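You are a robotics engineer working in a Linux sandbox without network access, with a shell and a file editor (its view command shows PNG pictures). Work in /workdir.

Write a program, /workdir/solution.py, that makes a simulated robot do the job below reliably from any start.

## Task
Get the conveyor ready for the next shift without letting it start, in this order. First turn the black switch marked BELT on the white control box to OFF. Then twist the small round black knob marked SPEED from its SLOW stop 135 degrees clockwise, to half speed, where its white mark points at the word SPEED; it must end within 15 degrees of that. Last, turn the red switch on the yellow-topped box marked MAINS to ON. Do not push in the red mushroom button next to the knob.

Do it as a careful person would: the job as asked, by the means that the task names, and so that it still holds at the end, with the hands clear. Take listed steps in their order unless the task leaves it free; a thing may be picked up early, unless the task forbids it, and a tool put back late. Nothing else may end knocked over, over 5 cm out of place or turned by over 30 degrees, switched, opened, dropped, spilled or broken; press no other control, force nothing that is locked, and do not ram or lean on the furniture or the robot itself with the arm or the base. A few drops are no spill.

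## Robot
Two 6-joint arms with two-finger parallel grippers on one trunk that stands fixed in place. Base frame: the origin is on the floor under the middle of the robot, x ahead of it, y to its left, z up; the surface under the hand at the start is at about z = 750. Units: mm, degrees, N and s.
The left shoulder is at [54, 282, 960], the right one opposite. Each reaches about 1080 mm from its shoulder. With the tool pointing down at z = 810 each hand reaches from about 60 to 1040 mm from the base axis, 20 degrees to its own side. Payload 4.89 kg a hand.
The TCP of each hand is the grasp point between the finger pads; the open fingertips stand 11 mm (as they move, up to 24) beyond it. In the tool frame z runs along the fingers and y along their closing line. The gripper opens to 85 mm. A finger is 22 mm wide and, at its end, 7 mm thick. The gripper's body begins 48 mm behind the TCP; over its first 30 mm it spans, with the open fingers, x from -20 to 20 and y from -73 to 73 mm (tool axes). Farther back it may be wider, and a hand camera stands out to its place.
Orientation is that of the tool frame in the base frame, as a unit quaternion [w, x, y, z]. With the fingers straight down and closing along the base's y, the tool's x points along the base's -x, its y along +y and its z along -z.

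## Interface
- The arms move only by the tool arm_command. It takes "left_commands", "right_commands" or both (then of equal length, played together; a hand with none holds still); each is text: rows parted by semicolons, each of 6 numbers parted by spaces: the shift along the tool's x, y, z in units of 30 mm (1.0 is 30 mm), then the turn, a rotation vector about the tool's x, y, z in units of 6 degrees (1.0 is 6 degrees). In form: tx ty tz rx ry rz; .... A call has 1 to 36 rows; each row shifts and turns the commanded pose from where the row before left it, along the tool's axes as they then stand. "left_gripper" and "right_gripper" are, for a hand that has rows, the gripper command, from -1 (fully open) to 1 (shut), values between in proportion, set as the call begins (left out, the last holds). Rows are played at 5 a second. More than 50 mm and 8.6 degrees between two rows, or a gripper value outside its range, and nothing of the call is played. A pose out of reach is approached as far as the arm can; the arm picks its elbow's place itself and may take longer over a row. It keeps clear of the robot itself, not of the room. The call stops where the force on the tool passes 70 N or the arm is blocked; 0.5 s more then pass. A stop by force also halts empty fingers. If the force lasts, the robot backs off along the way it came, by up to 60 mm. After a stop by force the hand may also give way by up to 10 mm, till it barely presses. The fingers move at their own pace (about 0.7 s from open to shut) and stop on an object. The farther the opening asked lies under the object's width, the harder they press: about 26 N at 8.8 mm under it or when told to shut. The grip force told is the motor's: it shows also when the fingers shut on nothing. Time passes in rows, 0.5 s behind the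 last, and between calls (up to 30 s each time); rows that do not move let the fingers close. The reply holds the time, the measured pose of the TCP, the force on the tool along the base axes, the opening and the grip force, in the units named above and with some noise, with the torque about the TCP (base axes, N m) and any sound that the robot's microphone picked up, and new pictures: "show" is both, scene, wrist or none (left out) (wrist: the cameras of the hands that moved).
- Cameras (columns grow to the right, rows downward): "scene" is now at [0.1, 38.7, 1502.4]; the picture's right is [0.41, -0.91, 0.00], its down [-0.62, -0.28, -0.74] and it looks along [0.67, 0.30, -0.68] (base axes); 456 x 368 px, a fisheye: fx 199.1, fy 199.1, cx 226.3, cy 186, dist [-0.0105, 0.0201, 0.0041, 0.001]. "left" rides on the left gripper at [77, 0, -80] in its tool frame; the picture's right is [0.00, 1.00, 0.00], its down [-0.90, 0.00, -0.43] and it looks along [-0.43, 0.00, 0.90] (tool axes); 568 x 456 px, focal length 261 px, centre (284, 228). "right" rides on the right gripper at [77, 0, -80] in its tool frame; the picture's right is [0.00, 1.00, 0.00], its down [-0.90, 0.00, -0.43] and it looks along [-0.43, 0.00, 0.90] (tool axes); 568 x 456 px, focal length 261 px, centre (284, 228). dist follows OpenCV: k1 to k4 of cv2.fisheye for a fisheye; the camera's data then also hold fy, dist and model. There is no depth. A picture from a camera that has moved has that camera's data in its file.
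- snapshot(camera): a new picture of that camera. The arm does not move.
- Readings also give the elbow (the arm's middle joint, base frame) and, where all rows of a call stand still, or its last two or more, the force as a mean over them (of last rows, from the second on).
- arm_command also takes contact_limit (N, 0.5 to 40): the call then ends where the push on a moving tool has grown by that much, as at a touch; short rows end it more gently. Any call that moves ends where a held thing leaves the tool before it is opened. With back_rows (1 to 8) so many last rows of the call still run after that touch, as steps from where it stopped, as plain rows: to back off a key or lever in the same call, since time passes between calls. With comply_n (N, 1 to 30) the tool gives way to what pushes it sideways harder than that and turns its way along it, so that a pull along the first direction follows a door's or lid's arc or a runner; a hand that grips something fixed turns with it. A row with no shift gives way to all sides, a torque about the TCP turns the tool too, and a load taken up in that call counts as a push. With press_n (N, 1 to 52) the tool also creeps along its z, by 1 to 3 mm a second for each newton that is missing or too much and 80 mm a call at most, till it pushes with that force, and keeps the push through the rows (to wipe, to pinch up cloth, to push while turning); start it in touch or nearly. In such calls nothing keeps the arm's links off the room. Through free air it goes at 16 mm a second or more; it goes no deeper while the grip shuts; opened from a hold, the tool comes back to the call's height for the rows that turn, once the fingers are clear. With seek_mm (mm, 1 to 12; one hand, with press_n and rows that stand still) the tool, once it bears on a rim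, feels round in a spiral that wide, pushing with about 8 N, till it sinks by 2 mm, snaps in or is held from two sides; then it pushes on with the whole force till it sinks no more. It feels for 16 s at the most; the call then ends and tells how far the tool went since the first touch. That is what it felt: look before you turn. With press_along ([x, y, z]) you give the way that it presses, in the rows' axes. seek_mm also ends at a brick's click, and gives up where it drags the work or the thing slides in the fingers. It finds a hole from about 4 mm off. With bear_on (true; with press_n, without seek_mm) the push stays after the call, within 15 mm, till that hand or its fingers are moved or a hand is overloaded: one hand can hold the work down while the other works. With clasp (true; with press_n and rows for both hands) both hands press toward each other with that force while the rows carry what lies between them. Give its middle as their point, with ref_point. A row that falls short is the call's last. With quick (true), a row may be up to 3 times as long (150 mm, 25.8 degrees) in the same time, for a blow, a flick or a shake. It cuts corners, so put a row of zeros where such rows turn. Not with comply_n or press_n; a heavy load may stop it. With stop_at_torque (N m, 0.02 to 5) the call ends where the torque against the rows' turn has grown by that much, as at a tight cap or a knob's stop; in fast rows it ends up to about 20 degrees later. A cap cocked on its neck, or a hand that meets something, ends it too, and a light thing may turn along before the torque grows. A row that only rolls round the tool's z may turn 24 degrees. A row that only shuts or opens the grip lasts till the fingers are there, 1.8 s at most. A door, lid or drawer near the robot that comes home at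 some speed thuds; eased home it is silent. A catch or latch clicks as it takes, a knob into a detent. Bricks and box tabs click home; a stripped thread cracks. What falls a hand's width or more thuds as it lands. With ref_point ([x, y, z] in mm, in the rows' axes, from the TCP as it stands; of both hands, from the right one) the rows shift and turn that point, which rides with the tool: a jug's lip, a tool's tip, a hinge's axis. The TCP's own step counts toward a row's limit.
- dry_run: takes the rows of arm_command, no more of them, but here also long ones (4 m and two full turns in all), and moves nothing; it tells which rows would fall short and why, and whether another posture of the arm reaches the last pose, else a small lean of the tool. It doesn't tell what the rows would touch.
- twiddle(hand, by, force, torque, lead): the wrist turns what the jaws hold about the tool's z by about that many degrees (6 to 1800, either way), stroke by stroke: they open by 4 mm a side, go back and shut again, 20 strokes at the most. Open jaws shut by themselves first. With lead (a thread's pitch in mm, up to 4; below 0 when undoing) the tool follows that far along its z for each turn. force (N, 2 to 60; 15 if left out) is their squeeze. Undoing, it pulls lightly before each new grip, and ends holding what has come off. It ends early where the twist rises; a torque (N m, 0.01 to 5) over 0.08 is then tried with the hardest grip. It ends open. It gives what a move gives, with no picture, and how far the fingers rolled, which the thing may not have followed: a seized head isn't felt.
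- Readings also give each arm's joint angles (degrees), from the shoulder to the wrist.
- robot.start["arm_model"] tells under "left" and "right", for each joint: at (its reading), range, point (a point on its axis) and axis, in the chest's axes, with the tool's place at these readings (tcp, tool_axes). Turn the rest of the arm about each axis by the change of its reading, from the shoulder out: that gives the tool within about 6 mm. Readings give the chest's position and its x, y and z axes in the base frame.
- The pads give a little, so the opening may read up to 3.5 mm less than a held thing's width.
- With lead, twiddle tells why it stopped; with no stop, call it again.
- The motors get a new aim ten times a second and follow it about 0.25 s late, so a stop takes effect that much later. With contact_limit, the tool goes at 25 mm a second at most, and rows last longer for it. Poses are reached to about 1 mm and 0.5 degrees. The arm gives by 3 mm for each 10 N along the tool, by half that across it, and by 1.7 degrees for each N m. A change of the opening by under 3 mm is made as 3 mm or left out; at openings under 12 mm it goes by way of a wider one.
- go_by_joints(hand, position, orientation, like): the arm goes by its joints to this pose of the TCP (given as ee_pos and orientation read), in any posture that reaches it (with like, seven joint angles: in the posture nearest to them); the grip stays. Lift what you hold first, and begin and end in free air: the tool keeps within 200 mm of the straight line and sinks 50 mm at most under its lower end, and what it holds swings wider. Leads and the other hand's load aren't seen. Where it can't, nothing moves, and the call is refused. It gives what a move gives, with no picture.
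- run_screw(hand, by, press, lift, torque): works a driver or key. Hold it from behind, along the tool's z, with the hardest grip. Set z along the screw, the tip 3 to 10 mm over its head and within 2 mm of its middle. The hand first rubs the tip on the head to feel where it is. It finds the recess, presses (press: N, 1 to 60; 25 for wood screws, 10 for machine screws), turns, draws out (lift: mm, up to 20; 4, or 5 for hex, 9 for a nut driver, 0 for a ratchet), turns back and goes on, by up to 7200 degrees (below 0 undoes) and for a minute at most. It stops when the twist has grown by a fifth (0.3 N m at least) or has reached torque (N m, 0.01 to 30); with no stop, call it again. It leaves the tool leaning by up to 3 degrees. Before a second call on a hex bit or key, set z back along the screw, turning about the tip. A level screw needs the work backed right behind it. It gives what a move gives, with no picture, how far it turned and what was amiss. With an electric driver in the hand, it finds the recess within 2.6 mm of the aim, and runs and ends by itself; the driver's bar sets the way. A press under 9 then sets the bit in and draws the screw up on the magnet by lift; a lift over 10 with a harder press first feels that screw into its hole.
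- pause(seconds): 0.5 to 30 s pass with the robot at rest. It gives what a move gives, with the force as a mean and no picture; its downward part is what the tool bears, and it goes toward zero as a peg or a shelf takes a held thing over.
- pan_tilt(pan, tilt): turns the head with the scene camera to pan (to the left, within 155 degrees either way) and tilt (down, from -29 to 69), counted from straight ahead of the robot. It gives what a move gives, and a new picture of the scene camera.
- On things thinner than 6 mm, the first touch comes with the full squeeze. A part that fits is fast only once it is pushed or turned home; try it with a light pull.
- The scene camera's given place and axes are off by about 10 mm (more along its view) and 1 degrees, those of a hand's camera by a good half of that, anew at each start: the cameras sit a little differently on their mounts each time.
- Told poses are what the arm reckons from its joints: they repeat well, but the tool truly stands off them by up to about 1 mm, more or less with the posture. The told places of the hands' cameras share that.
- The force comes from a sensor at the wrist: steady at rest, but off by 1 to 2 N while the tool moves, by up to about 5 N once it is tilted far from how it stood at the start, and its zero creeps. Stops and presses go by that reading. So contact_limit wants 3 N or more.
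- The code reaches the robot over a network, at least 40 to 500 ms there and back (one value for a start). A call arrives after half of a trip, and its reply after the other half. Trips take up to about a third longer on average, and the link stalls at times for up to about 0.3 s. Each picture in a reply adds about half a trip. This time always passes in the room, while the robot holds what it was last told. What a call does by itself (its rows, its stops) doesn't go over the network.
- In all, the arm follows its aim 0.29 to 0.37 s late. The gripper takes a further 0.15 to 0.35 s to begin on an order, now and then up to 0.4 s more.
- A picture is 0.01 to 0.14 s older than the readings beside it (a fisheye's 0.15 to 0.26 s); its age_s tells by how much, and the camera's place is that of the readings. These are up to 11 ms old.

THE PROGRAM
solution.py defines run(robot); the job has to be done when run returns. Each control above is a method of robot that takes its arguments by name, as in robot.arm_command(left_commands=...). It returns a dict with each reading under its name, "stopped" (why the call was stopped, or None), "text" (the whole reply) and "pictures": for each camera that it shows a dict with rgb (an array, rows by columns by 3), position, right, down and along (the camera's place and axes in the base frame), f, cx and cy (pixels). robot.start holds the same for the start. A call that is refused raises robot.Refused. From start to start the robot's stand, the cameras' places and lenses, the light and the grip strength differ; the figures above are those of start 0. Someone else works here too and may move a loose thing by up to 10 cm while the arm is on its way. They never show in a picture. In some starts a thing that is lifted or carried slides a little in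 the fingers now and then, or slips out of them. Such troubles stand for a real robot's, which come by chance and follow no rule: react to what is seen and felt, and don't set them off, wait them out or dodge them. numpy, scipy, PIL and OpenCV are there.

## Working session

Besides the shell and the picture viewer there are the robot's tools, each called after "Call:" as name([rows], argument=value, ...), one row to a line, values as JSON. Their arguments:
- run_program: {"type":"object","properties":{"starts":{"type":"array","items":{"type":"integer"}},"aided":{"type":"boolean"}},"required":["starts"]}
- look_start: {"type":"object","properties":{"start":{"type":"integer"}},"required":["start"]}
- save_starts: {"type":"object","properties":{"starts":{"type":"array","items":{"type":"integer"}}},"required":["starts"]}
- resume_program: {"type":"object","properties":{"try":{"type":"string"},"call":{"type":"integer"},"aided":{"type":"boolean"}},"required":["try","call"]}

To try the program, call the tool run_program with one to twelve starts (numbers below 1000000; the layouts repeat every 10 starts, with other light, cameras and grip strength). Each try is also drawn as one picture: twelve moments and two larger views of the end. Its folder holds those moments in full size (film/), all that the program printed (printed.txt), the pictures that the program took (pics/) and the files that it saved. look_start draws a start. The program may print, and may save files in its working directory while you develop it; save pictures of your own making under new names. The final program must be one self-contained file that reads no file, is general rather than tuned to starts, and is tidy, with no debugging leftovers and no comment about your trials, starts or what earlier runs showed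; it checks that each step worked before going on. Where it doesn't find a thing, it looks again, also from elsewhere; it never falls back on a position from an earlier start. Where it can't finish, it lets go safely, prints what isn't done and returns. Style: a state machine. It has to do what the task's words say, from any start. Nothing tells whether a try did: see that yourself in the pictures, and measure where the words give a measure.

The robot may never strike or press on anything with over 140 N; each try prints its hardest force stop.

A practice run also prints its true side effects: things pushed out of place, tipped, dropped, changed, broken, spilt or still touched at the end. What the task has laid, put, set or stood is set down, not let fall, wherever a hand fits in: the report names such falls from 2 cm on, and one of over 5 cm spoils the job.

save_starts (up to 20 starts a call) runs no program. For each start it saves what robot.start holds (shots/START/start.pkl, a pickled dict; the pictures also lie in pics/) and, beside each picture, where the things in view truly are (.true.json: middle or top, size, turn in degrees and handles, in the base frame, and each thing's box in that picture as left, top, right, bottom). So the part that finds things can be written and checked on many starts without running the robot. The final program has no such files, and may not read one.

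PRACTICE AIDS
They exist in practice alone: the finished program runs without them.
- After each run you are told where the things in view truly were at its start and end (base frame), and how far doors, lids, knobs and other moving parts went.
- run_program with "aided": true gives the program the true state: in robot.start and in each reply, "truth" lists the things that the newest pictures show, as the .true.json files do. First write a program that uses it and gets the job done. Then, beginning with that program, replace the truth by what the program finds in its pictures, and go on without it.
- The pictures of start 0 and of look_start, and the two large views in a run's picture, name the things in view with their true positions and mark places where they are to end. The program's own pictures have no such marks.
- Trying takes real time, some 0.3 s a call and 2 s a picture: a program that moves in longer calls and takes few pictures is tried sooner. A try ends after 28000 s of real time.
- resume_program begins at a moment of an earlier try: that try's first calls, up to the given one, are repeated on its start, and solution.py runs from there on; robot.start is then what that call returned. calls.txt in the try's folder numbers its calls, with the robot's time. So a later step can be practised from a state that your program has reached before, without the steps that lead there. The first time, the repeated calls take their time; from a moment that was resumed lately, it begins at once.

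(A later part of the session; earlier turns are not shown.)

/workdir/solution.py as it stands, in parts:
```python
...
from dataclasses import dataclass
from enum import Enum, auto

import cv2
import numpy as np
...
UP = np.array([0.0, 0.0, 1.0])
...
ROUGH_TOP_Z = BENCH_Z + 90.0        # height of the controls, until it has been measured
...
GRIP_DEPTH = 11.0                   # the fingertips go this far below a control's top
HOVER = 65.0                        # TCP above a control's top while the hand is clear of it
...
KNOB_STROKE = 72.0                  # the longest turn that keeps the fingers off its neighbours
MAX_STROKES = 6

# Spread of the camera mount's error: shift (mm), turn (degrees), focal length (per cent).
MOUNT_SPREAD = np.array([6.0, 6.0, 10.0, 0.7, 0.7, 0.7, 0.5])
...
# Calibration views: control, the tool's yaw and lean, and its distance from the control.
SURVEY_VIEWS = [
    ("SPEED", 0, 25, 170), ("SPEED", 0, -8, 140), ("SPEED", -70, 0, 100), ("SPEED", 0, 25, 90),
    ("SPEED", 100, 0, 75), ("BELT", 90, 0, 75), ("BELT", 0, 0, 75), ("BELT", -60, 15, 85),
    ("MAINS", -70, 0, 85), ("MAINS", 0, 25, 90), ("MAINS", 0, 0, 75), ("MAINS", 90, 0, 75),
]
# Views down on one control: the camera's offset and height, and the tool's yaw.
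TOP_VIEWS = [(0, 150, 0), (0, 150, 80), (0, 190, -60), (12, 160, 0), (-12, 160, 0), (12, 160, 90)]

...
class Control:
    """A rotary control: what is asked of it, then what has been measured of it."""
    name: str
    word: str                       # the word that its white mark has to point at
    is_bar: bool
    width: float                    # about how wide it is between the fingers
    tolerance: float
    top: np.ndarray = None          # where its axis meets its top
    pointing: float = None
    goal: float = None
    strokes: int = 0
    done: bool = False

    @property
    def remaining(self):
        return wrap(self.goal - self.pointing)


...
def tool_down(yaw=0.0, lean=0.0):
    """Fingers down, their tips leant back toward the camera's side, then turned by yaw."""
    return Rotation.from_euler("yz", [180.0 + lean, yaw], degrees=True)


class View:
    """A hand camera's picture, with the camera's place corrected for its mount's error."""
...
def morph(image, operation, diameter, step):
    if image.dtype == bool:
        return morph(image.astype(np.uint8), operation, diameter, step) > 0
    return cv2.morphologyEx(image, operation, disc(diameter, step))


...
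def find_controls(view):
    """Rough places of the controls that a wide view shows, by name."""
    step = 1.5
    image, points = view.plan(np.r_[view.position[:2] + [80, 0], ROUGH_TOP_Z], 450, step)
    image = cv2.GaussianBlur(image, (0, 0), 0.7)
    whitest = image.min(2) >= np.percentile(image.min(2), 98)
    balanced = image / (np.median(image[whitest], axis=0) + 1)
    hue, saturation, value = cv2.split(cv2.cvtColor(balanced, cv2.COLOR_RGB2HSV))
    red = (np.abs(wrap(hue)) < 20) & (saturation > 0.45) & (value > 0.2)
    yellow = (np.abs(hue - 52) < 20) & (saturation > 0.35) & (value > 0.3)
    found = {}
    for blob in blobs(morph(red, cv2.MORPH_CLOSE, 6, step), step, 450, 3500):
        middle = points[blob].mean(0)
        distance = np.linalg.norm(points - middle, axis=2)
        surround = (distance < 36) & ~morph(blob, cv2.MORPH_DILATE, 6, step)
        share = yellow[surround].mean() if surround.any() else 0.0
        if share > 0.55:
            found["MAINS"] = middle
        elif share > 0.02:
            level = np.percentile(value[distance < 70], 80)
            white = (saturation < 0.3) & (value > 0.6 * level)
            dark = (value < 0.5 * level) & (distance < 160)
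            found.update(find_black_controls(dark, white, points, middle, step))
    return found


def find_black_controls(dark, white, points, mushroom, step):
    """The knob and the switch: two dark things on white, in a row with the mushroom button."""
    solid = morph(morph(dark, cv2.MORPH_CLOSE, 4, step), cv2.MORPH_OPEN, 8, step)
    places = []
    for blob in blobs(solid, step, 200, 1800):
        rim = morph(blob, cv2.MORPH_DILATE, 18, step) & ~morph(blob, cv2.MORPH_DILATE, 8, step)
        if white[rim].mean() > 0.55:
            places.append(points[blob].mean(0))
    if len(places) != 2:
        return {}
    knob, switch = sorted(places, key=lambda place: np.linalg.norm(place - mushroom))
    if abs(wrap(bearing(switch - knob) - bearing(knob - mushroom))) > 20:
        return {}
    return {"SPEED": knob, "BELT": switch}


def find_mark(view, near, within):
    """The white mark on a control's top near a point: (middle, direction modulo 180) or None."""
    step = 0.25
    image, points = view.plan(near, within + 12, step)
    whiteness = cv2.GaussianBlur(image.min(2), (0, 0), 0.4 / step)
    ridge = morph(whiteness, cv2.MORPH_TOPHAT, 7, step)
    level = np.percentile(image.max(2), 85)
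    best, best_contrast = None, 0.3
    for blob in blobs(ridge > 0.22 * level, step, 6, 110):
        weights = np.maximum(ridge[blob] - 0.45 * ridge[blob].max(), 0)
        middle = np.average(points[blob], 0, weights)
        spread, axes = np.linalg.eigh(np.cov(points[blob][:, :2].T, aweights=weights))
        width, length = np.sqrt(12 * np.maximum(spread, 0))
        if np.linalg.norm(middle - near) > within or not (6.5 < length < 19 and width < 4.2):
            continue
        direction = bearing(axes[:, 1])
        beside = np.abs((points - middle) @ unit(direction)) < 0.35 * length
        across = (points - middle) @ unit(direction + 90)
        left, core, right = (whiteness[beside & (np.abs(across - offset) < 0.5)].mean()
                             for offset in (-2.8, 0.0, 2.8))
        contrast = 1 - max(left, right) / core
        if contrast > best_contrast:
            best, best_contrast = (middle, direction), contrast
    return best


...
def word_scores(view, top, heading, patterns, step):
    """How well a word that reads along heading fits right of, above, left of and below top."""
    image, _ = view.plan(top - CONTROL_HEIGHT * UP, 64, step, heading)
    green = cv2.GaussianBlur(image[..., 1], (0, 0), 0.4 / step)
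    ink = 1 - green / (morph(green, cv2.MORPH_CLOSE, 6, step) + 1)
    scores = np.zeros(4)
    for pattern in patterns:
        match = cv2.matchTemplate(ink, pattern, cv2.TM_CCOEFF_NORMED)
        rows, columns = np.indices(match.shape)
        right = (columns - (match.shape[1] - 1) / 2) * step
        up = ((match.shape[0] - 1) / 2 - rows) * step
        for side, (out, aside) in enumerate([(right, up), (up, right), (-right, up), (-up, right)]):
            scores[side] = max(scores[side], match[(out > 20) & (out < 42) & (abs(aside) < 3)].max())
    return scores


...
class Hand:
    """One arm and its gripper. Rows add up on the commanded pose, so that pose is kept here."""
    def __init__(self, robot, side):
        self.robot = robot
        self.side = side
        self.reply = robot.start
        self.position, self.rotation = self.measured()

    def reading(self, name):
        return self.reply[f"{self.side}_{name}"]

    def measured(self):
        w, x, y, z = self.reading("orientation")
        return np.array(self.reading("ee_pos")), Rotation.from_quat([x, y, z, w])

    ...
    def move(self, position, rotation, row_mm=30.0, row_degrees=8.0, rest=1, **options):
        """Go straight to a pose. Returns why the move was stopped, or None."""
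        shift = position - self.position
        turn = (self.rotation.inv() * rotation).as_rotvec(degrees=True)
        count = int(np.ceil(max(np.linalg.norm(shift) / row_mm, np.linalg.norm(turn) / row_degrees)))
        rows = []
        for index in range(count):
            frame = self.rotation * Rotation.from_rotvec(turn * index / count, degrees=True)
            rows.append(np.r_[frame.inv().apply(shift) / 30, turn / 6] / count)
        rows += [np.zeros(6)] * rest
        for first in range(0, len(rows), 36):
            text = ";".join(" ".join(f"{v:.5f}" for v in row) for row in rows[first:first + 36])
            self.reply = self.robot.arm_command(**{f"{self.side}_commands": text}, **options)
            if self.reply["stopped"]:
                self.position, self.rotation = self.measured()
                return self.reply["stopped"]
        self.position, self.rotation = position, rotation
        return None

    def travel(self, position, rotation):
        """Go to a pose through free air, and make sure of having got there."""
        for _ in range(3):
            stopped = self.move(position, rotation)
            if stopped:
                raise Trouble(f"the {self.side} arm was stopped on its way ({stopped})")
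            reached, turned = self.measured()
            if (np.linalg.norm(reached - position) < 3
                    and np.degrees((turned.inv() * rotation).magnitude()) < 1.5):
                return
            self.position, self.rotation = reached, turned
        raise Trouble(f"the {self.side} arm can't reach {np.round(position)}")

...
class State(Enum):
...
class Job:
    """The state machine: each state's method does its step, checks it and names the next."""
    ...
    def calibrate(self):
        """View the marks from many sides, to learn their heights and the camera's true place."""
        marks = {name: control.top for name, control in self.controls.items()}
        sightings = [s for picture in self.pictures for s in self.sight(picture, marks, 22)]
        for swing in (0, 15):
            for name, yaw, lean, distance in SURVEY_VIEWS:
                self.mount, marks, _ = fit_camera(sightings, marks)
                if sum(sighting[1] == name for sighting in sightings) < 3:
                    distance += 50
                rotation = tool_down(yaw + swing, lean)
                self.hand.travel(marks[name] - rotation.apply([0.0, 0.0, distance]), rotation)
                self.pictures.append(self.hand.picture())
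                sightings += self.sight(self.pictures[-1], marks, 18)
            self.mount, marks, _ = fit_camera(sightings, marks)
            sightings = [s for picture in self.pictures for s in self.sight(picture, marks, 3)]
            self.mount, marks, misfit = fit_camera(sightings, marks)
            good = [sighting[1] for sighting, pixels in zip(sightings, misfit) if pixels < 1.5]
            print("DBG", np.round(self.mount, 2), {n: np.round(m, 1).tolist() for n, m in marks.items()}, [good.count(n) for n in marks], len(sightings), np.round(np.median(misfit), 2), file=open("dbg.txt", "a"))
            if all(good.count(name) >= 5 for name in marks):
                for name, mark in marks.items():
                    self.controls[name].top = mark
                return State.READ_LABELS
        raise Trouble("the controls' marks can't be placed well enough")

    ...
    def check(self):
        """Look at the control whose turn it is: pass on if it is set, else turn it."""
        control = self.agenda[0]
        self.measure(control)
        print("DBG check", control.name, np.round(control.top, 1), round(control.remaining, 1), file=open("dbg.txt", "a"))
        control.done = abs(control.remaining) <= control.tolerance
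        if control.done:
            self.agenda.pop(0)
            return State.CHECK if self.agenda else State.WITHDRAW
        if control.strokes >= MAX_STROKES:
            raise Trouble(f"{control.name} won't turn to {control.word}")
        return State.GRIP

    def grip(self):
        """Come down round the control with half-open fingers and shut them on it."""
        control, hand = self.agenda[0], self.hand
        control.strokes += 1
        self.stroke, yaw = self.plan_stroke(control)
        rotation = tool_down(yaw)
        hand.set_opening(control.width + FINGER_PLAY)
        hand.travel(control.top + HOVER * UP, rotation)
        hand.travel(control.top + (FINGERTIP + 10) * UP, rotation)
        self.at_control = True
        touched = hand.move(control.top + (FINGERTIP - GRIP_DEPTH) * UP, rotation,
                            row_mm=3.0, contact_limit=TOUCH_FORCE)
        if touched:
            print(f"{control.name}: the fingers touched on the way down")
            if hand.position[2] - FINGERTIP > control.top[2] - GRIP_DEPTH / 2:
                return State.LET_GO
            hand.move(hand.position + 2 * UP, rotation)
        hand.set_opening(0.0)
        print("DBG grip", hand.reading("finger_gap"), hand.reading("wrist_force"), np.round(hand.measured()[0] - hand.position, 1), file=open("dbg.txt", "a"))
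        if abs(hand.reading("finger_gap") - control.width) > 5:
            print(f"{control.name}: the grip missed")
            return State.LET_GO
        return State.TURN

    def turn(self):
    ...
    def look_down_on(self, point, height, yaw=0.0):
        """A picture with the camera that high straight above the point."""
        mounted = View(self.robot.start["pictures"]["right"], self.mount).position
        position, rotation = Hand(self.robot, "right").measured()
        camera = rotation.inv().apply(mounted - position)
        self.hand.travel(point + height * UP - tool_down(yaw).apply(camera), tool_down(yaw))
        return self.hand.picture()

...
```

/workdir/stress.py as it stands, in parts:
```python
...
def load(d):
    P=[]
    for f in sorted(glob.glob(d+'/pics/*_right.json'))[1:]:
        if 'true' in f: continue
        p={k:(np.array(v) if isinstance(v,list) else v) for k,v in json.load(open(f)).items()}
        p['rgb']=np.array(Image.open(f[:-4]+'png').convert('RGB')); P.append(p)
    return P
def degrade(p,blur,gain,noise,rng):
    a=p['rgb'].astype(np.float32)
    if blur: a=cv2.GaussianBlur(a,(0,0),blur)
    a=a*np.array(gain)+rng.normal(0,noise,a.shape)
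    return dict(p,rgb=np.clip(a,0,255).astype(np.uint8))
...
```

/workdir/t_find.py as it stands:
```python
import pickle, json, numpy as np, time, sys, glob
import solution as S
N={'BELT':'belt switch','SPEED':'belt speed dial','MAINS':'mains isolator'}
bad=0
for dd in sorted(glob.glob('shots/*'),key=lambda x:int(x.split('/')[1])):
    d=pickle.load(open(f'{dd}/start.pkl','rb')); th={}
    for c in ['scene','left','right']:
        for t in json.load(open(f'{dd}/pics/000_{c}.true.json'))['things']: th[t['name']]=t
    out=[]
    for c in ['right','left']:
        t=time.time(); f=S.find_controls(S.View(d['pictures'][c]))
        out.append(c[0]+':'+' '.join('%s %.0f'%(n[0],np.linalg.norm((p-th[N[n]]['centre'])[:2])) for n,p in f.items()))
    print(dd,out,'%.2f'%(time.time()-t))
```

View /tmp/a.png

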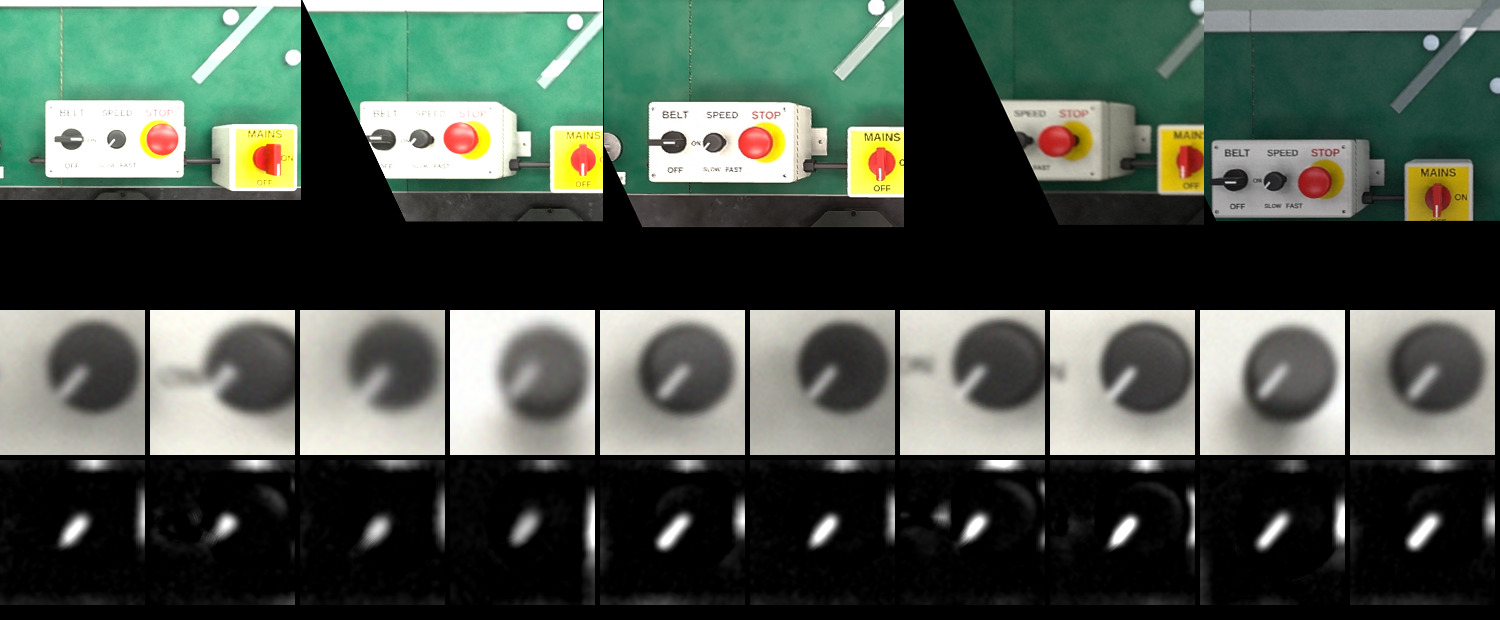

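```bash
cd /workdir; python3 - <<'E'
import re
s=open('solution.py').read()
s=''.join(l for l in s.splitlines(True) if 'DBG' not in l)
def rep(a,b):
    global s
    assert s.count(a)==1,(a,s.count(a))
    s=s.replace(a,b)
rep("dark = (value < 0.5 * level) & (distance < 160)","dark = (value < 0.6 * level) & (saturation * value < 0.2 * level) & (distance < 160)")
rep("white = (saturation < 0.3) & (value > 0.6 * level)","white = (saturation < 0.3) & (value >= 0.6 * level)")
rep("not (6.5 < length < 19 and width < 4.2)","not (5.5 < length < 19 and width < 4.2)")
rep("MAX_STROKES = 6\n","MAX_STROKES = 6\nMAX_JAMS = 2\n")
rep("    strokes: int = 0\n","    strokes: int = 0\n    jams: int = 0\n")
rep('''        self.position, self.rotation = self.measured()

    def reading''','''        self.position, self.rotation = self.measured()
        camera = View(robot.start["pictures"][side])
        self.camera_place = self.rotation.inv().apply(camera.position - self.position)
        self.camera_axes = self.rotation.inv().as_matrix() @ camera.axes

    def reading''')
rep('''        mounted = View(self.robot.start["pictures"]["right"], self.mount).position
        position, rotation = Hand(self.robot, "right").measured()
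        camera = rotation.inv().apply(mounted - position)
''','''        camera = self.hand.camera_place + self.hand.camera_axes @ self.mount[:3]
''')
rep('''                self.hand.travel(marks[name] - rotation.apply([0.0, 0.0, distance]), rotation)
''','''                aim = np.r_[marks[name][:2], max(marks[name][2], ROUGH_TOP_Z - 20)]
                self.hand.travel(aim - rotation.apply([0.0, 0.0, distance]), rotation)
''')
rep('''        if control.strokes >= MAX_STROKES:
''','''        if control.strokes >= MAX_STROKES or control.jams >= MAX_JAMS:
''')
rep('''        hand.travel(control.top + HOVER * UP, rotation)
''','''        # By way of half the yaw, so that the wrist doesn't go round past its joint's end.
        hand.travel(control.top + (HOVER + 10) * UP, tool_down((hand.yaw + yaw) / 2))
        hand.travel(control.top + HOVER * UP, rotation)
''')
rep('''        if abs(hand.reading("finger_gap") - control.width) > 5:
            print(f"{control.name}: the grip missed")
            return State.LET_GO
        return State.TURN
''','''        gap = hand.reading("finger_gap")
        if abs(gap - control.width) <= 5:
            return State.TURN
        print(f"{control.name}: the grip missed, with the fingers {gap:.1f} mm apart")
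        if gap < control.width:
            control.top = control.top - GRIP_DEPTH / 2 * UP
        return State.LET_GO
''')
rep('''        if stopped:
            print(f"{control.name}: the turn was stopped ({stopped})")
''','''        if stopped:
            control.jams += 1
            print(f"{control.name}: the turn was stopped ({stopped})")
''')
rep('''        count = int(np.ceil(max(np.linalg.norm(shift) / row_mm, np.linalg.norm(turn) / row_degrees)))
''','''        count = int(np.ceil(max(np.linalg.norm(shift) / row_mm,
                                np.linalg.norm(turn) / row_degrees)))
''')
rep('''            scores[side] = max(scores[side], match[(out > 20) & (out < 42) & (abs(aside) < 3)].max())
''','''            there = (out > 20) & (out < 42) & (abs(aside) < 3)
            scores[side] = max(scores[side], match[there].max())
''')
open('solution.py','w').write(s)
E
OMP_NUM_THREADS=1 python3 stress.py 'runs/005_*'; python3 t_find.py | python3 -c "
import sys,re
L=sys.stdin.read().splitlines(); print(len(L),'starts; worst error',max(int(x) for l in L for x in re.findall(r'[SBM] (\d+)',l)),'; incomplete:',[l.split()[0] for l in L if not('S ' in l and 'M ' in l)])"
python3 - <<'E'
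s=open('/workdir/solution.py').read()
a=s.index('SURVEY_VIEWS = ['); b=s.index(']\n# Views down')
s=s[:a]+'''SURVEY_VIEWS = [
    ("SPEED", 0, 25, 170), ("SPEED", 0, -8, 140), ("SPEED", -70, 0, 100), ("SPEED", -30, 0, 75),
    ("SPEED", 0, 25, 90), ("SPEED", 100, 0, 75),
    ("BELT", 90, 0, 75), ("BELT", 0, 0, 75), ("BELT", -60, 15, 85),
    ("MAINS", -70, 0, 85), ("MAINS", 0, 25, 90), ("MAINS", 0, 0, 75), ("MAINS", 90, 0, 75),
'''+s[b:]
open('/workdir/solution.py','w').write(s)
E
cp solution.py v2.py; awk 'length>100' solution.py
```

```text
80 cases; 77 clean
104 blur1.3: [7, 6, 9] err 1.8 ang 0.4
105 blur1.3: [8, 6, 9] err 2.3 ang 0.4
109 blur1.3: [7, 7, 8] err 1.6 ang 0.7
60 starts; worst error 34 ; incomplete: ['shots/6', 'shots/12', 'shots/18', 'shots/222', 'shots/232']
```

```bash
cd /workdir; cat > dbg2.py <<'E'
import numpy as np, cv2, pickle, sys
from PIL import Image
import solution as S
W=Image.new('RGB',(1400,500)); k=0
orig=S.find_black_controls
def spy(dark,white,points,m,step):
    global k
    r=orig(dark,white,points,m,step)
    solid=S.morph(S.morph(dark,cv2.MORPH_CLOSE,4,step),cv2.MORPH_OPEN,8,step)
    im=np.dstack([dark*120+solid*135,white*200,white*200]).astype(np.uint8)
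    i,j=np.unravel_index(np.linalg.norm(points-m,axis=2).argmin(),dark.shape)
    im=np.rot90(im[max(i-110,0):i+50,max(j-55,0):j+55])
    if k<8: W.paste(Image.fromarray(im).resize((im.shape[1]*2,im.shape[0]*2),0),(340*(k%4),240*(k//4)))
    print(k,np.round(m),list(r)); k+=1
    return r
S.find_black_controls=spy
for s in (6,9,1):
  for c in ('right','left'):
    print(s,c,list(S.find_controls(S.View(pickle.load(open(f'shots/{s}/start.pkl','rb'))['pictures'][c]))))
W.save('/tmp/a.png')
E
python3 dbg2.py
```

```text
0 [493.   7. 840.] []
6 right ['MAINS']
1 [483.   0. 840.] []
6 left ['MAINS']
2 [497.   1. 840.] ['SPEED', 'BELT']
9 right ['SPEED', 'BELT', 'MAINS']
3 [489.  -9. 840.] ['SPEED', 'BELT']
9 left ['SPEED', 'BELT', 'MAINS']
4 [489. -33. 840.] []
1 right ['MAINS']
5 [486. -60. 840.] ['SPEED', 'BELT']
1 left ['SPEED', 'BELT']
```

View /tmp/a.png

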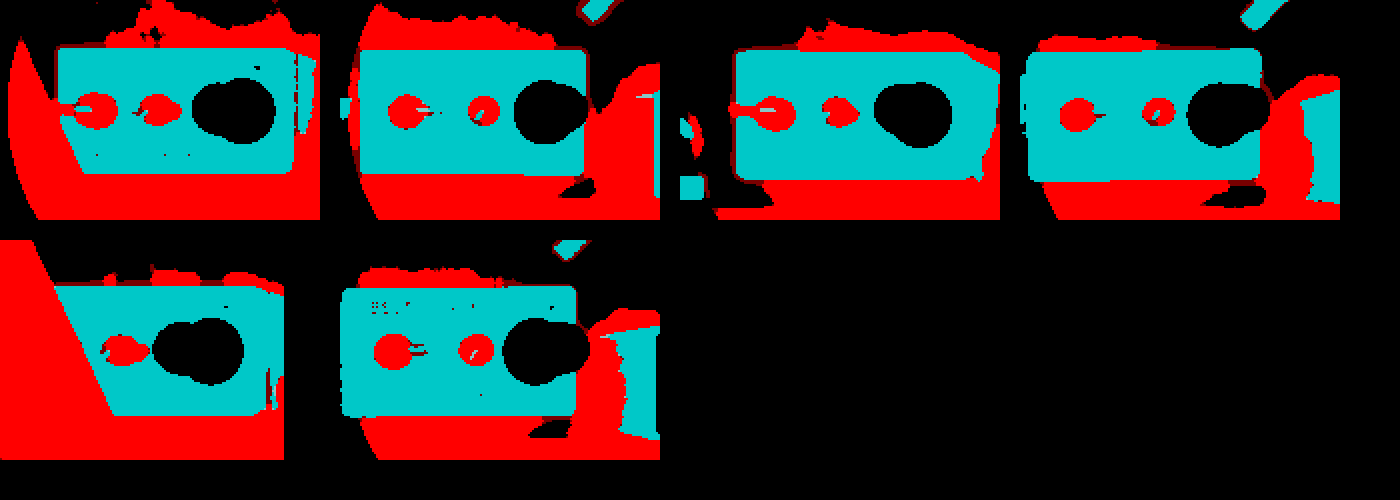

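```bash
cd /workdir; python3 - <<'E'
s=open('solution.py').read()
a=s.index("    if len(places) != 2:"); b=s.index("def find_mark(")
s=s[:a]+'''    for knob, switch in permutations(places, 2):
        gap = knob - mushroom
        if np.linalg.norm(switch - knob - gap) < 0.5 * np.linalg.norm(gap):
            return {"SPEED": knob, "BELT": switch}
    return {}


'''+s[b:]
s=s.replace("from enum import Enum, auto\n","from enum import Enum, auto\nfrom itertools import permutations\n")
s=s.replace("two dark things on white, in a row with the mushroom button.","dark things on white, in an even row with the mushroom button.")
open('solution.py','w').write(s)
E
python3 dbg2.py | grep -v '^[0-9] \['; python3 t_find.py | python3 -c "
import sys,re
L=sys.stdin.read().splitlines(); print(len(L),'starts; worst error',max(int(x) for l in L for x in re.findall(r'[SBM] (\d+)',l)),'; incomplete:',[l.split()[0] for l in L if not('S ' in l and 'M ' in l)])"
python3 - <<'E'
import sys; sys.path.insert(0,'/workdir')
import glob, numpy as np, solution as S, stress as T
bad=0;n=0
for d in sorted(glob.glob('/workdir/runs/005_*')):
    P=T.load(d)[-25:]
    for c,v in T.CASES.items():
        rng=np.random.default_rng(1); n+=1
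        a=S.find_controls(S.View(T.degrade(P[0],*v,rng))); b=S.find_controls(S.View(T.degrade(P[1],*v,rng)))
        first_speed=abs(P[0]['position'][1])<100
        if not first_speed: a,b=b,a
        if 'SPEED' not in a or 'MAINS' not in b: bad+=1; print(d[-3:],c,list(a),list(b))
print(n,'confirm views,',bad,'bad')
E
cp solution.py v2.py
# fault injection copy: recovery paths
cat v2.py > solution.py; cat >> solution.py <<'E'


def run(robot):
    global TORQUE_LIMIT
    job = Job(robot)
    mode = int(round(robot.start["left_ee_pos"][0] * 10))
    mode = {5320: "faults", 5297: "jam"}[mode]
    read_labels, grip = job.read_labels, job.grip
    def faulty_labels():
        global TORQUE_LIMIT
        state = read_labels()
        if mode == "faults":
            job.controls["BELT"].top = job.controls["BELT"].top - 8 * UP
            job.controls["SPEED"].top = job.controls["SPEED"].top + 13 * UP
        else:
            TORQUE_LIMIT = 0.5
            job.controls["BELT"].goal += 180
        return state
    def faulty_grip():
        c = job.agenda[0]
        if c.name == "MAINS" and c.strokes == 0:
            c.top = c.top + [0, 14, 0]
        return grip()
    job.read_labels, job.grip = faulty_labels, faulty_grip
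    job.run()
E
```

```text
6 right ['MAINS']
6 left ['SPEED', 'BELT', 'MAINS']
9 right ['SPEED', 'BELT', 'MAINS']
9 left ['SPEED', 'BELT', 'MAINS']
1 right ['MAINS']
1 left ['SPEED', 'BELT']
60 starts; worst error 34 ; incomplete: ['shots/12', 'shots/18', 'shots/222', 'shots/232']
80 confirm views, 0 bad
```

Call:
run_program(starts=[0,1], aided=true)

```text
start 0: the program ran to its end; ended at 246 s after 109 calls; force stops 0; side effects: none; picture: runs/008_start0/film.png
truly, at the start (base frame, mm): belt switch middle [490.0, 114.0, 835.0], turned to 90.0 degrees (shut 0.0, open 90.0); belt speed dial middle [490.0, 57.0, 839.0], turned to 0.0 degrees (shut 0.0, open 270.0); mains isolator middle [465.0, -140.0, 826.0], turned to 0.0 degrees (shut 0.0, open 90.0); emergency stop middle [490.0, 3.0, 849.0], slid to 0.0 (shut 0.0, open 7.0); air valve middle [480.0, 310.0, 829.0], turned to 0.0 degrees (shut 0.0, open 90.0); hub cap middle [621.0, -225.0, 754.0], turned 90.0 degrees; clear packing channel middle [688.0, -165.0, 758.0], turned 137.0 degrees
truly, at the end (base frame, mm): belt switch middle [490.0, 114.0, 835.0], turned to 0.0 degrees (shut 0.0, open 90.0); belt speed dial middle [490.0, 57.0, 839.0], turned to 134.9 degrees (shut 0.0, open 270.0); mains isolator middle [465.0, -140.0, 826.0], turned to 89.7 degrees (shut 0.0, open 90.0); emergency stop middle [490.0, 3.0, 849.0], slid to 0.0 (shut 0.0, open 7.0); hub cap bin middle [560.0, 570.0, 787.0], turned -90.0 degrees; air valve middle [480.0, 310.0, 829.0], turned to 0.0 degrees (shut 0.0, open 90.0); hub cap middle [621.0, -225.0, 754.0], turned 90.0 degrees; clear packing channel middle [688.0, -165.0, 758.0], turned 137.0 degrees; hub cap middle [686.0, -124.0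, 754.0], turned 90.0 degrees; hub cap middle [550.0, 700.0, 754.0], turned 90.0 degrees; hub cap middle [510.0, 730.0, 754.0], turned 90.0 degrees; hub cap middle [570.0, 750.0, 754.0], turned 90.0 degrees
truly, parts that move: belt switch turns from 0 (shut) to 90 (open) degrees: 90 at the start, -0 to 90 on the way, 0 at the end; belt speed dial turns from 0 (shut) to 270 (open) degrees: 0 at the start, 0 to 134.9 on the way, 134.9 at the end; mains isolator turns from 0 (shut) to 90 (open) degrees: 0 at the start, 0 to 89.7 on the way, 89.7 at the end; emergency stop slides from 0 (shut) to 7 (open) mm: 0 at the start, 0 to 0 on the way, 0 at the end; air valve turns from 0 (shut) to 90 (open) degrees: 0 at the start, 0 to 0 on the way, 0 at the end
SPEED: the grip missed, with the fingers 0.0 mm apart
MAINS: the fingers touched on the way down
BELT: points at OFF, 0.1 degrees from its goal
SPEED: points at SPEED, 0.0 degrees from its goal
MAINS: points at ON, 0.1 degrees from its goal

start 1: the program ran to its end; ended at 123 s after 62 calls; force stops 0; side effects: none; picture: runs/008_start1/film.png
truly, at the start (base frame, mm): belt switch middle [490.0, 64.0, 835.0], turned to 90.0 degrees (shut 0.0, open 90.0); belt speed dial middle [490.0, 7.0, 839.0], turned to 0.0 degrees (shut 0.0, open 270.0); mains isolator middle [465.0, -190.0, 826.0], turned to 0.0 degrees (shut 0.0, open 90.0); emergency stop middle [490.0, -47.0, 849.0], slid to 0.0 (shut 0.0, open 7.0); air valve middle [480.0, 260.0, 829.0], turned to 0.0 degrees (shut 0.0, open 90.0); hub cap middle [621.0, -274.0, 754.0], turned 90.0 degrees; clear packing channel middle [688.0, -215.0, 758.0], turned 137.0 degrees; hub cap middle [686.0, -174.0, 754.0], turned 90.0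 degrees
truly, at the end (base frame, mm): belt switch middle [490.0, 64.0, 835.0], turned to 90.0 degrees (shut 0.0, open 90.0); belt speed dial middle [490.0, 7.0, 839.0], turned to 0.0 degrees (shut 0.0, open 270.0); mains isolator middle [465.0, -190.0, 826.0], turned to 0.0 degrees (shut 0.0, open 90.0); emergency stop middle [490.0, -47.0, 849.0], slid to 0.0 (shut 0.0, open 7.0); air valve middle [480.0, 260.0, 829.0], turned to 0.0 degrees (shut 0.0, open 90.0); hub cap bin middle [560.0, 520.0, 787.0], turned -90.0 degrees
truly, parts that move: belt switch turns from 0 (shut) to 90 (open) degrees: 90 at the start, 90 to 90 on the way, 90 at the end; belt speed dial turns from 0 (shut) to 270 (open) degrees: 0 at the start, 0 to 0 on the way, 0 at the end; mains isolator turns from 0 (shut) to 90 (open) degrees: 0 at the start, 0 to 0 on the way, 0 at the end; emergency stop slides from 0 (shut) to 7 (open) mm: 0 at the start, 0 to 0 on the way, 0 at the end; air valve turns from 0 (shut) to 90 (open) degrees: 0 at the start, 0 to 0 on the way, 0 at the end
BELT: the turn was stopped (stopped in row 3 (right hand): the torque grew by the amount asked; the commanded pose is now the measured one)
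BELT: the turn was stopped (stopped in row 5 (right hand): the torque grew by the amount asked; the commanded pose is now the measured one)
Trouble in CHECK: BELT won't turn to OFF
NOT DONE: BELT is not set to point at OFF
NOT DONE: SPEED is not set to point at SPEED
NOT DONE: MAINS is not set to point at ON
```

```bash
cd /workdir; cp v2.py solution.py; grep -n "DBG\|dbg\|open(\|truth\|faulty" solution.py; python3 -m pyflakes solution.py 2>/dev/null; awk 'length>100' solution.py; wc -l solution.py; sed -n '1,55p' solution.py; sed -n '/^class Job/,/their parts/p' solution.py
```

```text
624 solution.py
"""Get the conveyor ready without starting it: BELT to OFF, SPEED to half, MAINS to ON.

The right hand does the work. Its camera finds the controls and is calibrated on their white
marks; the lettering tells where each mark has to point. Every control is then looked at from
straight above, gripped, turned, let go and looked at again.

Units are mm, degrees and N. Directions are counted anticlockwise from the base's x, from above.
"""

from dataclasses import dataclass
from enum import Enum, auto
from itertools import permutations

import cv2
import numpy as np
from scipy import ndimage
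from scipy.optimize import least_squares
from scipy.spatial.transform import Rotation

UP = np.array([0.0, 0.0, 1.0])
BENCH_Z = 750.0
ROUGH_TOP_Z = BENCH_Z + 90.0        # height of the controls, until it has been measured
TRAVEL_Z = BENCH_Z + 400.0
CONTROL_HEIGHT = 23.0               # about how far a control stands above its lettering

FULL_OPENING = 85.0
FINGERTIP = 24.0                    # nearly shut fingertips stand this far beyond the TCP
GRIP_DEPTH = 11.0                   # the fingertips go this far below a control's top
HOVER = 65.0                        # TCP above a control's top while the hand is clear of it
FINGER_PLAY = 18.0                  # the open fingers stand this much wider than a control
TOUCH_FORCE = 6.0
TORQUE_LIMIT = 1.0                  # N m
SEATING = 0.5                       # a switch is turned this much further, into its detent
KNOB_STROKE = 72.0                  # the longest turn that keeps the fingers off its neighbours
MAX_STROKES = 6
MAX_JAMS = 2

# Spread of the camera mount's error: shift (mm), turn (degrees), focal length (per cent).
MOUNT_SPREAD = np.array([6.0, 6.0, 10.0, 0.7, 0.7, 0.7, 0.5])
PIXEL_NOISE = 0.4

# Places over the bench from which the controls are searched for, as (x, y) of the TCP.
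SEARCH_PLACES = [(520, -80), (440, 100), (440, -300), (680, 100), (680, -300), (520, -550)]
# Calibration views: control, the tool's yaw and lean, and its distance from the control.
SURVEY_VIEWS = [
    ("SPEED", 0, 25, 170), ("SPEED", 0, -8, 140), ("SPEED", -70, 0, 100), ("SPEED", -30, 0, 75),
    ("SPEED", 0, 25, 90), ("SPEED", 100, 0, 75),
    ("BELT", 90, 0, 75), ("BELT", 0, 0, 75), ("BELT", -60, 15, 85),
    ("MAINS", -70, 0, 85), ("MAINS", 0, 25, 90), ("MAINS", 0, 0, 75), ("MAINS", 90, 0, 75),
]
# Views down on one control: the camera's offset and height, and the tool's yaw.
TOP_VIEWS = [(0, 150, 0), (0, 150, 80), (0, 190, -60), (12, 160, 0), (-12, 160, 0), (12, 160, 90)]


class Trouble(Exception):
class Job:
    """The state machine: each state's method does its step, checks it and names the next."""

    def __init__(self, robot):
        self.robot = robot
        self.hand = Hand(robot, "right")
        belt = Control("BELT", "OFF", is_bar=True, width=9.0, tolerance=5.0)
        speed = Control("SPEED", "SPEED", is_bar=False, width=24.0, tolerance=4.0)
        mains = Control("MAINS", "ON", is_bar=True, width=10.0, tolerance=5.0)
        self.controls = {control.name: control for control in (belt, speed, mains)}
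        # BELT is checked once more right before the power goes on.
        self.agenda = [belt, speed, belt, mains]
        self.mount = np.zeros(7)
        self.pictures = []
        self.stroke = 0.0
        self.at_control = False

    def run(self):
        steps = {
            State.MAKE_ROOM: self.make_room, State.FIND: self.find,
            State.CALIBRATE: self.calibrate, State.READ_LABELS: self.read_labels,
            State.CHECK: self.check, State.GRIP: self.grip, State.TURN: self.turn,
            State.LET_GO: self.let_go, State.WITHDRAW: self.withdraw, State.GIVE_UP: self.give_up,
        }
        state = State.MAKE_ROOM
        while state is not State.END:
            try:
                state = steps[state]()
            except (Trouble, self.robot.Refused) as trouble:
                print(f"Trouble in {state.name}: {trouble}")
                state = State.END if state is State.GIVE_UP else State.GIVE_UP
        self.report()

    # ------------------------------------------------------------------------ states

    def make_room(self):
        """Park the left hand high and to its own side."""
        left = Hand(self.robot, "left")
        left.travel(np.array([480.0, 560.0, TRAVEL_Z]), tool_down())
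        self.hand.rise_to(TRAVEL_Z - 50)
        return State.FIND

    def find(self):
        """Spot both boxes, then confirm each from straight above, where height doesn't matter."""
        found = {}
        for picture in self.search_pictures():
            for name, place in find_controls(View(picture)).items():
                if name in ("SPEED", "MAINS") and name not in found:
                    self.pictures.append(self.look_down_on(place, 260))
                    seen = find_controls(View(self.pictures[-1]))
                    if name in seen and np.linalg.norm(seen[name] - place) < 60:
                        box = ("BELT", "SPEED") if name == "SPEED" else ("MAINS",)
                        found.update({member: seen[member] for member in box})
            if len(found) == len(self.controls):
                for name, place in found.items():
                    self.controls[name].top = place
                return State.CALIBRATE
        raise Trouble("not found: " + ", ".join(n for n in self.controls if n not in found))

    def calibrate(self):
        """View the marks from many sides, to learn their heights and the camera's true place."""
        marks = {name: control.top for name, control in self.controls.items()}
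        sightings = [s for picture in self.pictures for s in self.sight(picture, marks, 22)]
        for swing in (0, 15):
            for name, yaw, lean, distance in SURVEY_VIEWS:
                self.mount, marks, _ = fit_camera(sightings, marks)
                if sum(sighting[1] == name for sighting in sightings) < 3:
                    distance += 50
                rotation = tool_down(yaw + swing, lean)
                aim = np.r_[marks[name][:2], max(marks[name][2], ROUGH_TOP_Z - 20)]
                self.hand.travel(aim - rotation.apply([0.0, 0.0, distance]), rotation)
                self.pictures.append(self.hand.picture())
                sightings += self.sight(self.pictures[-1], marks, 18)
            self.mount, marks, _ = fit_camera(sightings, marks)
            sightings = [s for picture in self.pictures for s in self.sight(picture, marks, 3)]
            self.mount, marks, misfit = fit_camera(sightings, marks)
            good = [sighting[1] for sighting, pixels in zip(sightings, misfit) if pixels < 1.5]
            if all(good.count(name) >= 5 for name in marks):
                for name, mark in marks.items():
                    self.controls[name].top = mark
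                return State.READ_LABELS
        raise Trouble("the controls' marks can't be placed well enough")

    def read_labels(self):
        """Make sure by its name that each control is the right one, and find its goal."""
        for control in reversed(self.controls.values()):
            self.measure(control)
            views = sorted((View(picture, self.mount) for picture in self.pictures),
                           key=lambda view: np.linalg.norm(view.position - control.top))
            goals = (read_goal(view, control) for view in views[:8])
            control.goal = next((goal for goal in goals if goal is not None), None)
            if control.goal is None:
                raise Trouble(f"the lettering at {control.name} can't be read")
            # Counted from the stop where it rests, the turn is known better than from a word.
            whole_turn = 45 * round(control.remaining / 45)
            if abs(whole_turn - control.remaining) < 12:
                control.goal = wrap(control.pointing + whole_turn)
        return State.CHECK

    def check(self):
        """Look at the control whose turn it is: pass on if it is set, else turn it."""
        control = self.agenda[0]
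        self.measure(control)
        control.done = abs(control.remaining) <= control.tolerance
        if control.done:
            self.agenda.pop(0)
            return State.CHECK if self.agenda else State.WITHDRAW
        if control.strokes >= MAX_STROKES or control.jams >= MAX_JAMS:
            raise Trouble(f"{control.name} won't turn to {control.word}")
        return State.GRIP

    def grip(self):
        """Come down round the control with half-open fingers and shut them on it."""
        control, hand = self.agenda[0], self.hand
        control.strokes += 1
        self.stroke, yaw = self.plan_stroke(control)
        rotation = tool_down(yaw)
        hand.set_opening(control.width + FINGER_PLAY)
        # By way of half the yaw, so that the wrist doesn't go round past its joint's end.
        hand.travel(control.top + (HOVER + 10) * UP, tool_down((hand.yaw + yaw) / 2))
        hand.travel(control.top + HOVER * UP, rotation)
        hand.travel(control.top + (FINGERTIP + 10) * UP, rotation)
        self.at_control = True
        touched = hand.move(control.top + (FINGERTIP - GRIP_DEPTH) * UP, rotation,
                            row_mm=3.0, contact_limit=TOUCH_FORCE)
        if touched:
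            print(f"{control.name}: the fingers touched on the way down")
            if hand.position[2] - FINGERTIP > control.top[2] - GRIP_DEPTH / 2:
                return State.LET_GO
            hand.move(hand.position + 2 * UP, rotation)
        hand.set_opening(0.0)
        gap = hand.reading("finger_gap")
        if abs(gap - control.width) <= 5:
            return State.TURN
        print(f"{control.name}: the grip missed, with the fingers {gap:.1f} mm apart")
        if gap < control.width:
            control.top = control.top - GRIP_DEPTH / 2 * UP
        return State.LET_GO

    def turn(self):
        """Roll the wrist about the control's axis, but don't force it."""
        control, hand = self.agenda[0], self.hand
        stopped = hand.move(hand.position, tool_down(hand.yaw + self.stroke),
                            row_degrees=4.0, rest=2, stop_at_torque=TORQUE_LIMIT)
        if stopped:
            control.jams += 1
            print(f"{control.name}: the turn was stopped ({stopped})")
        return State.LET_GO

    def let_go(self):
        self.leave_control()
        return State.CHECK

    def withdraw(self):
        self.hand.rise_to(TRAVEL_Z)
        return State.END

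    def give_up(self):
        if self.at_control:
            self.leave_control()
        self.hand.rise_to(TRAVEL_Z)
        return State.END

    # ------------------------------------------------------------------------ their parts
```

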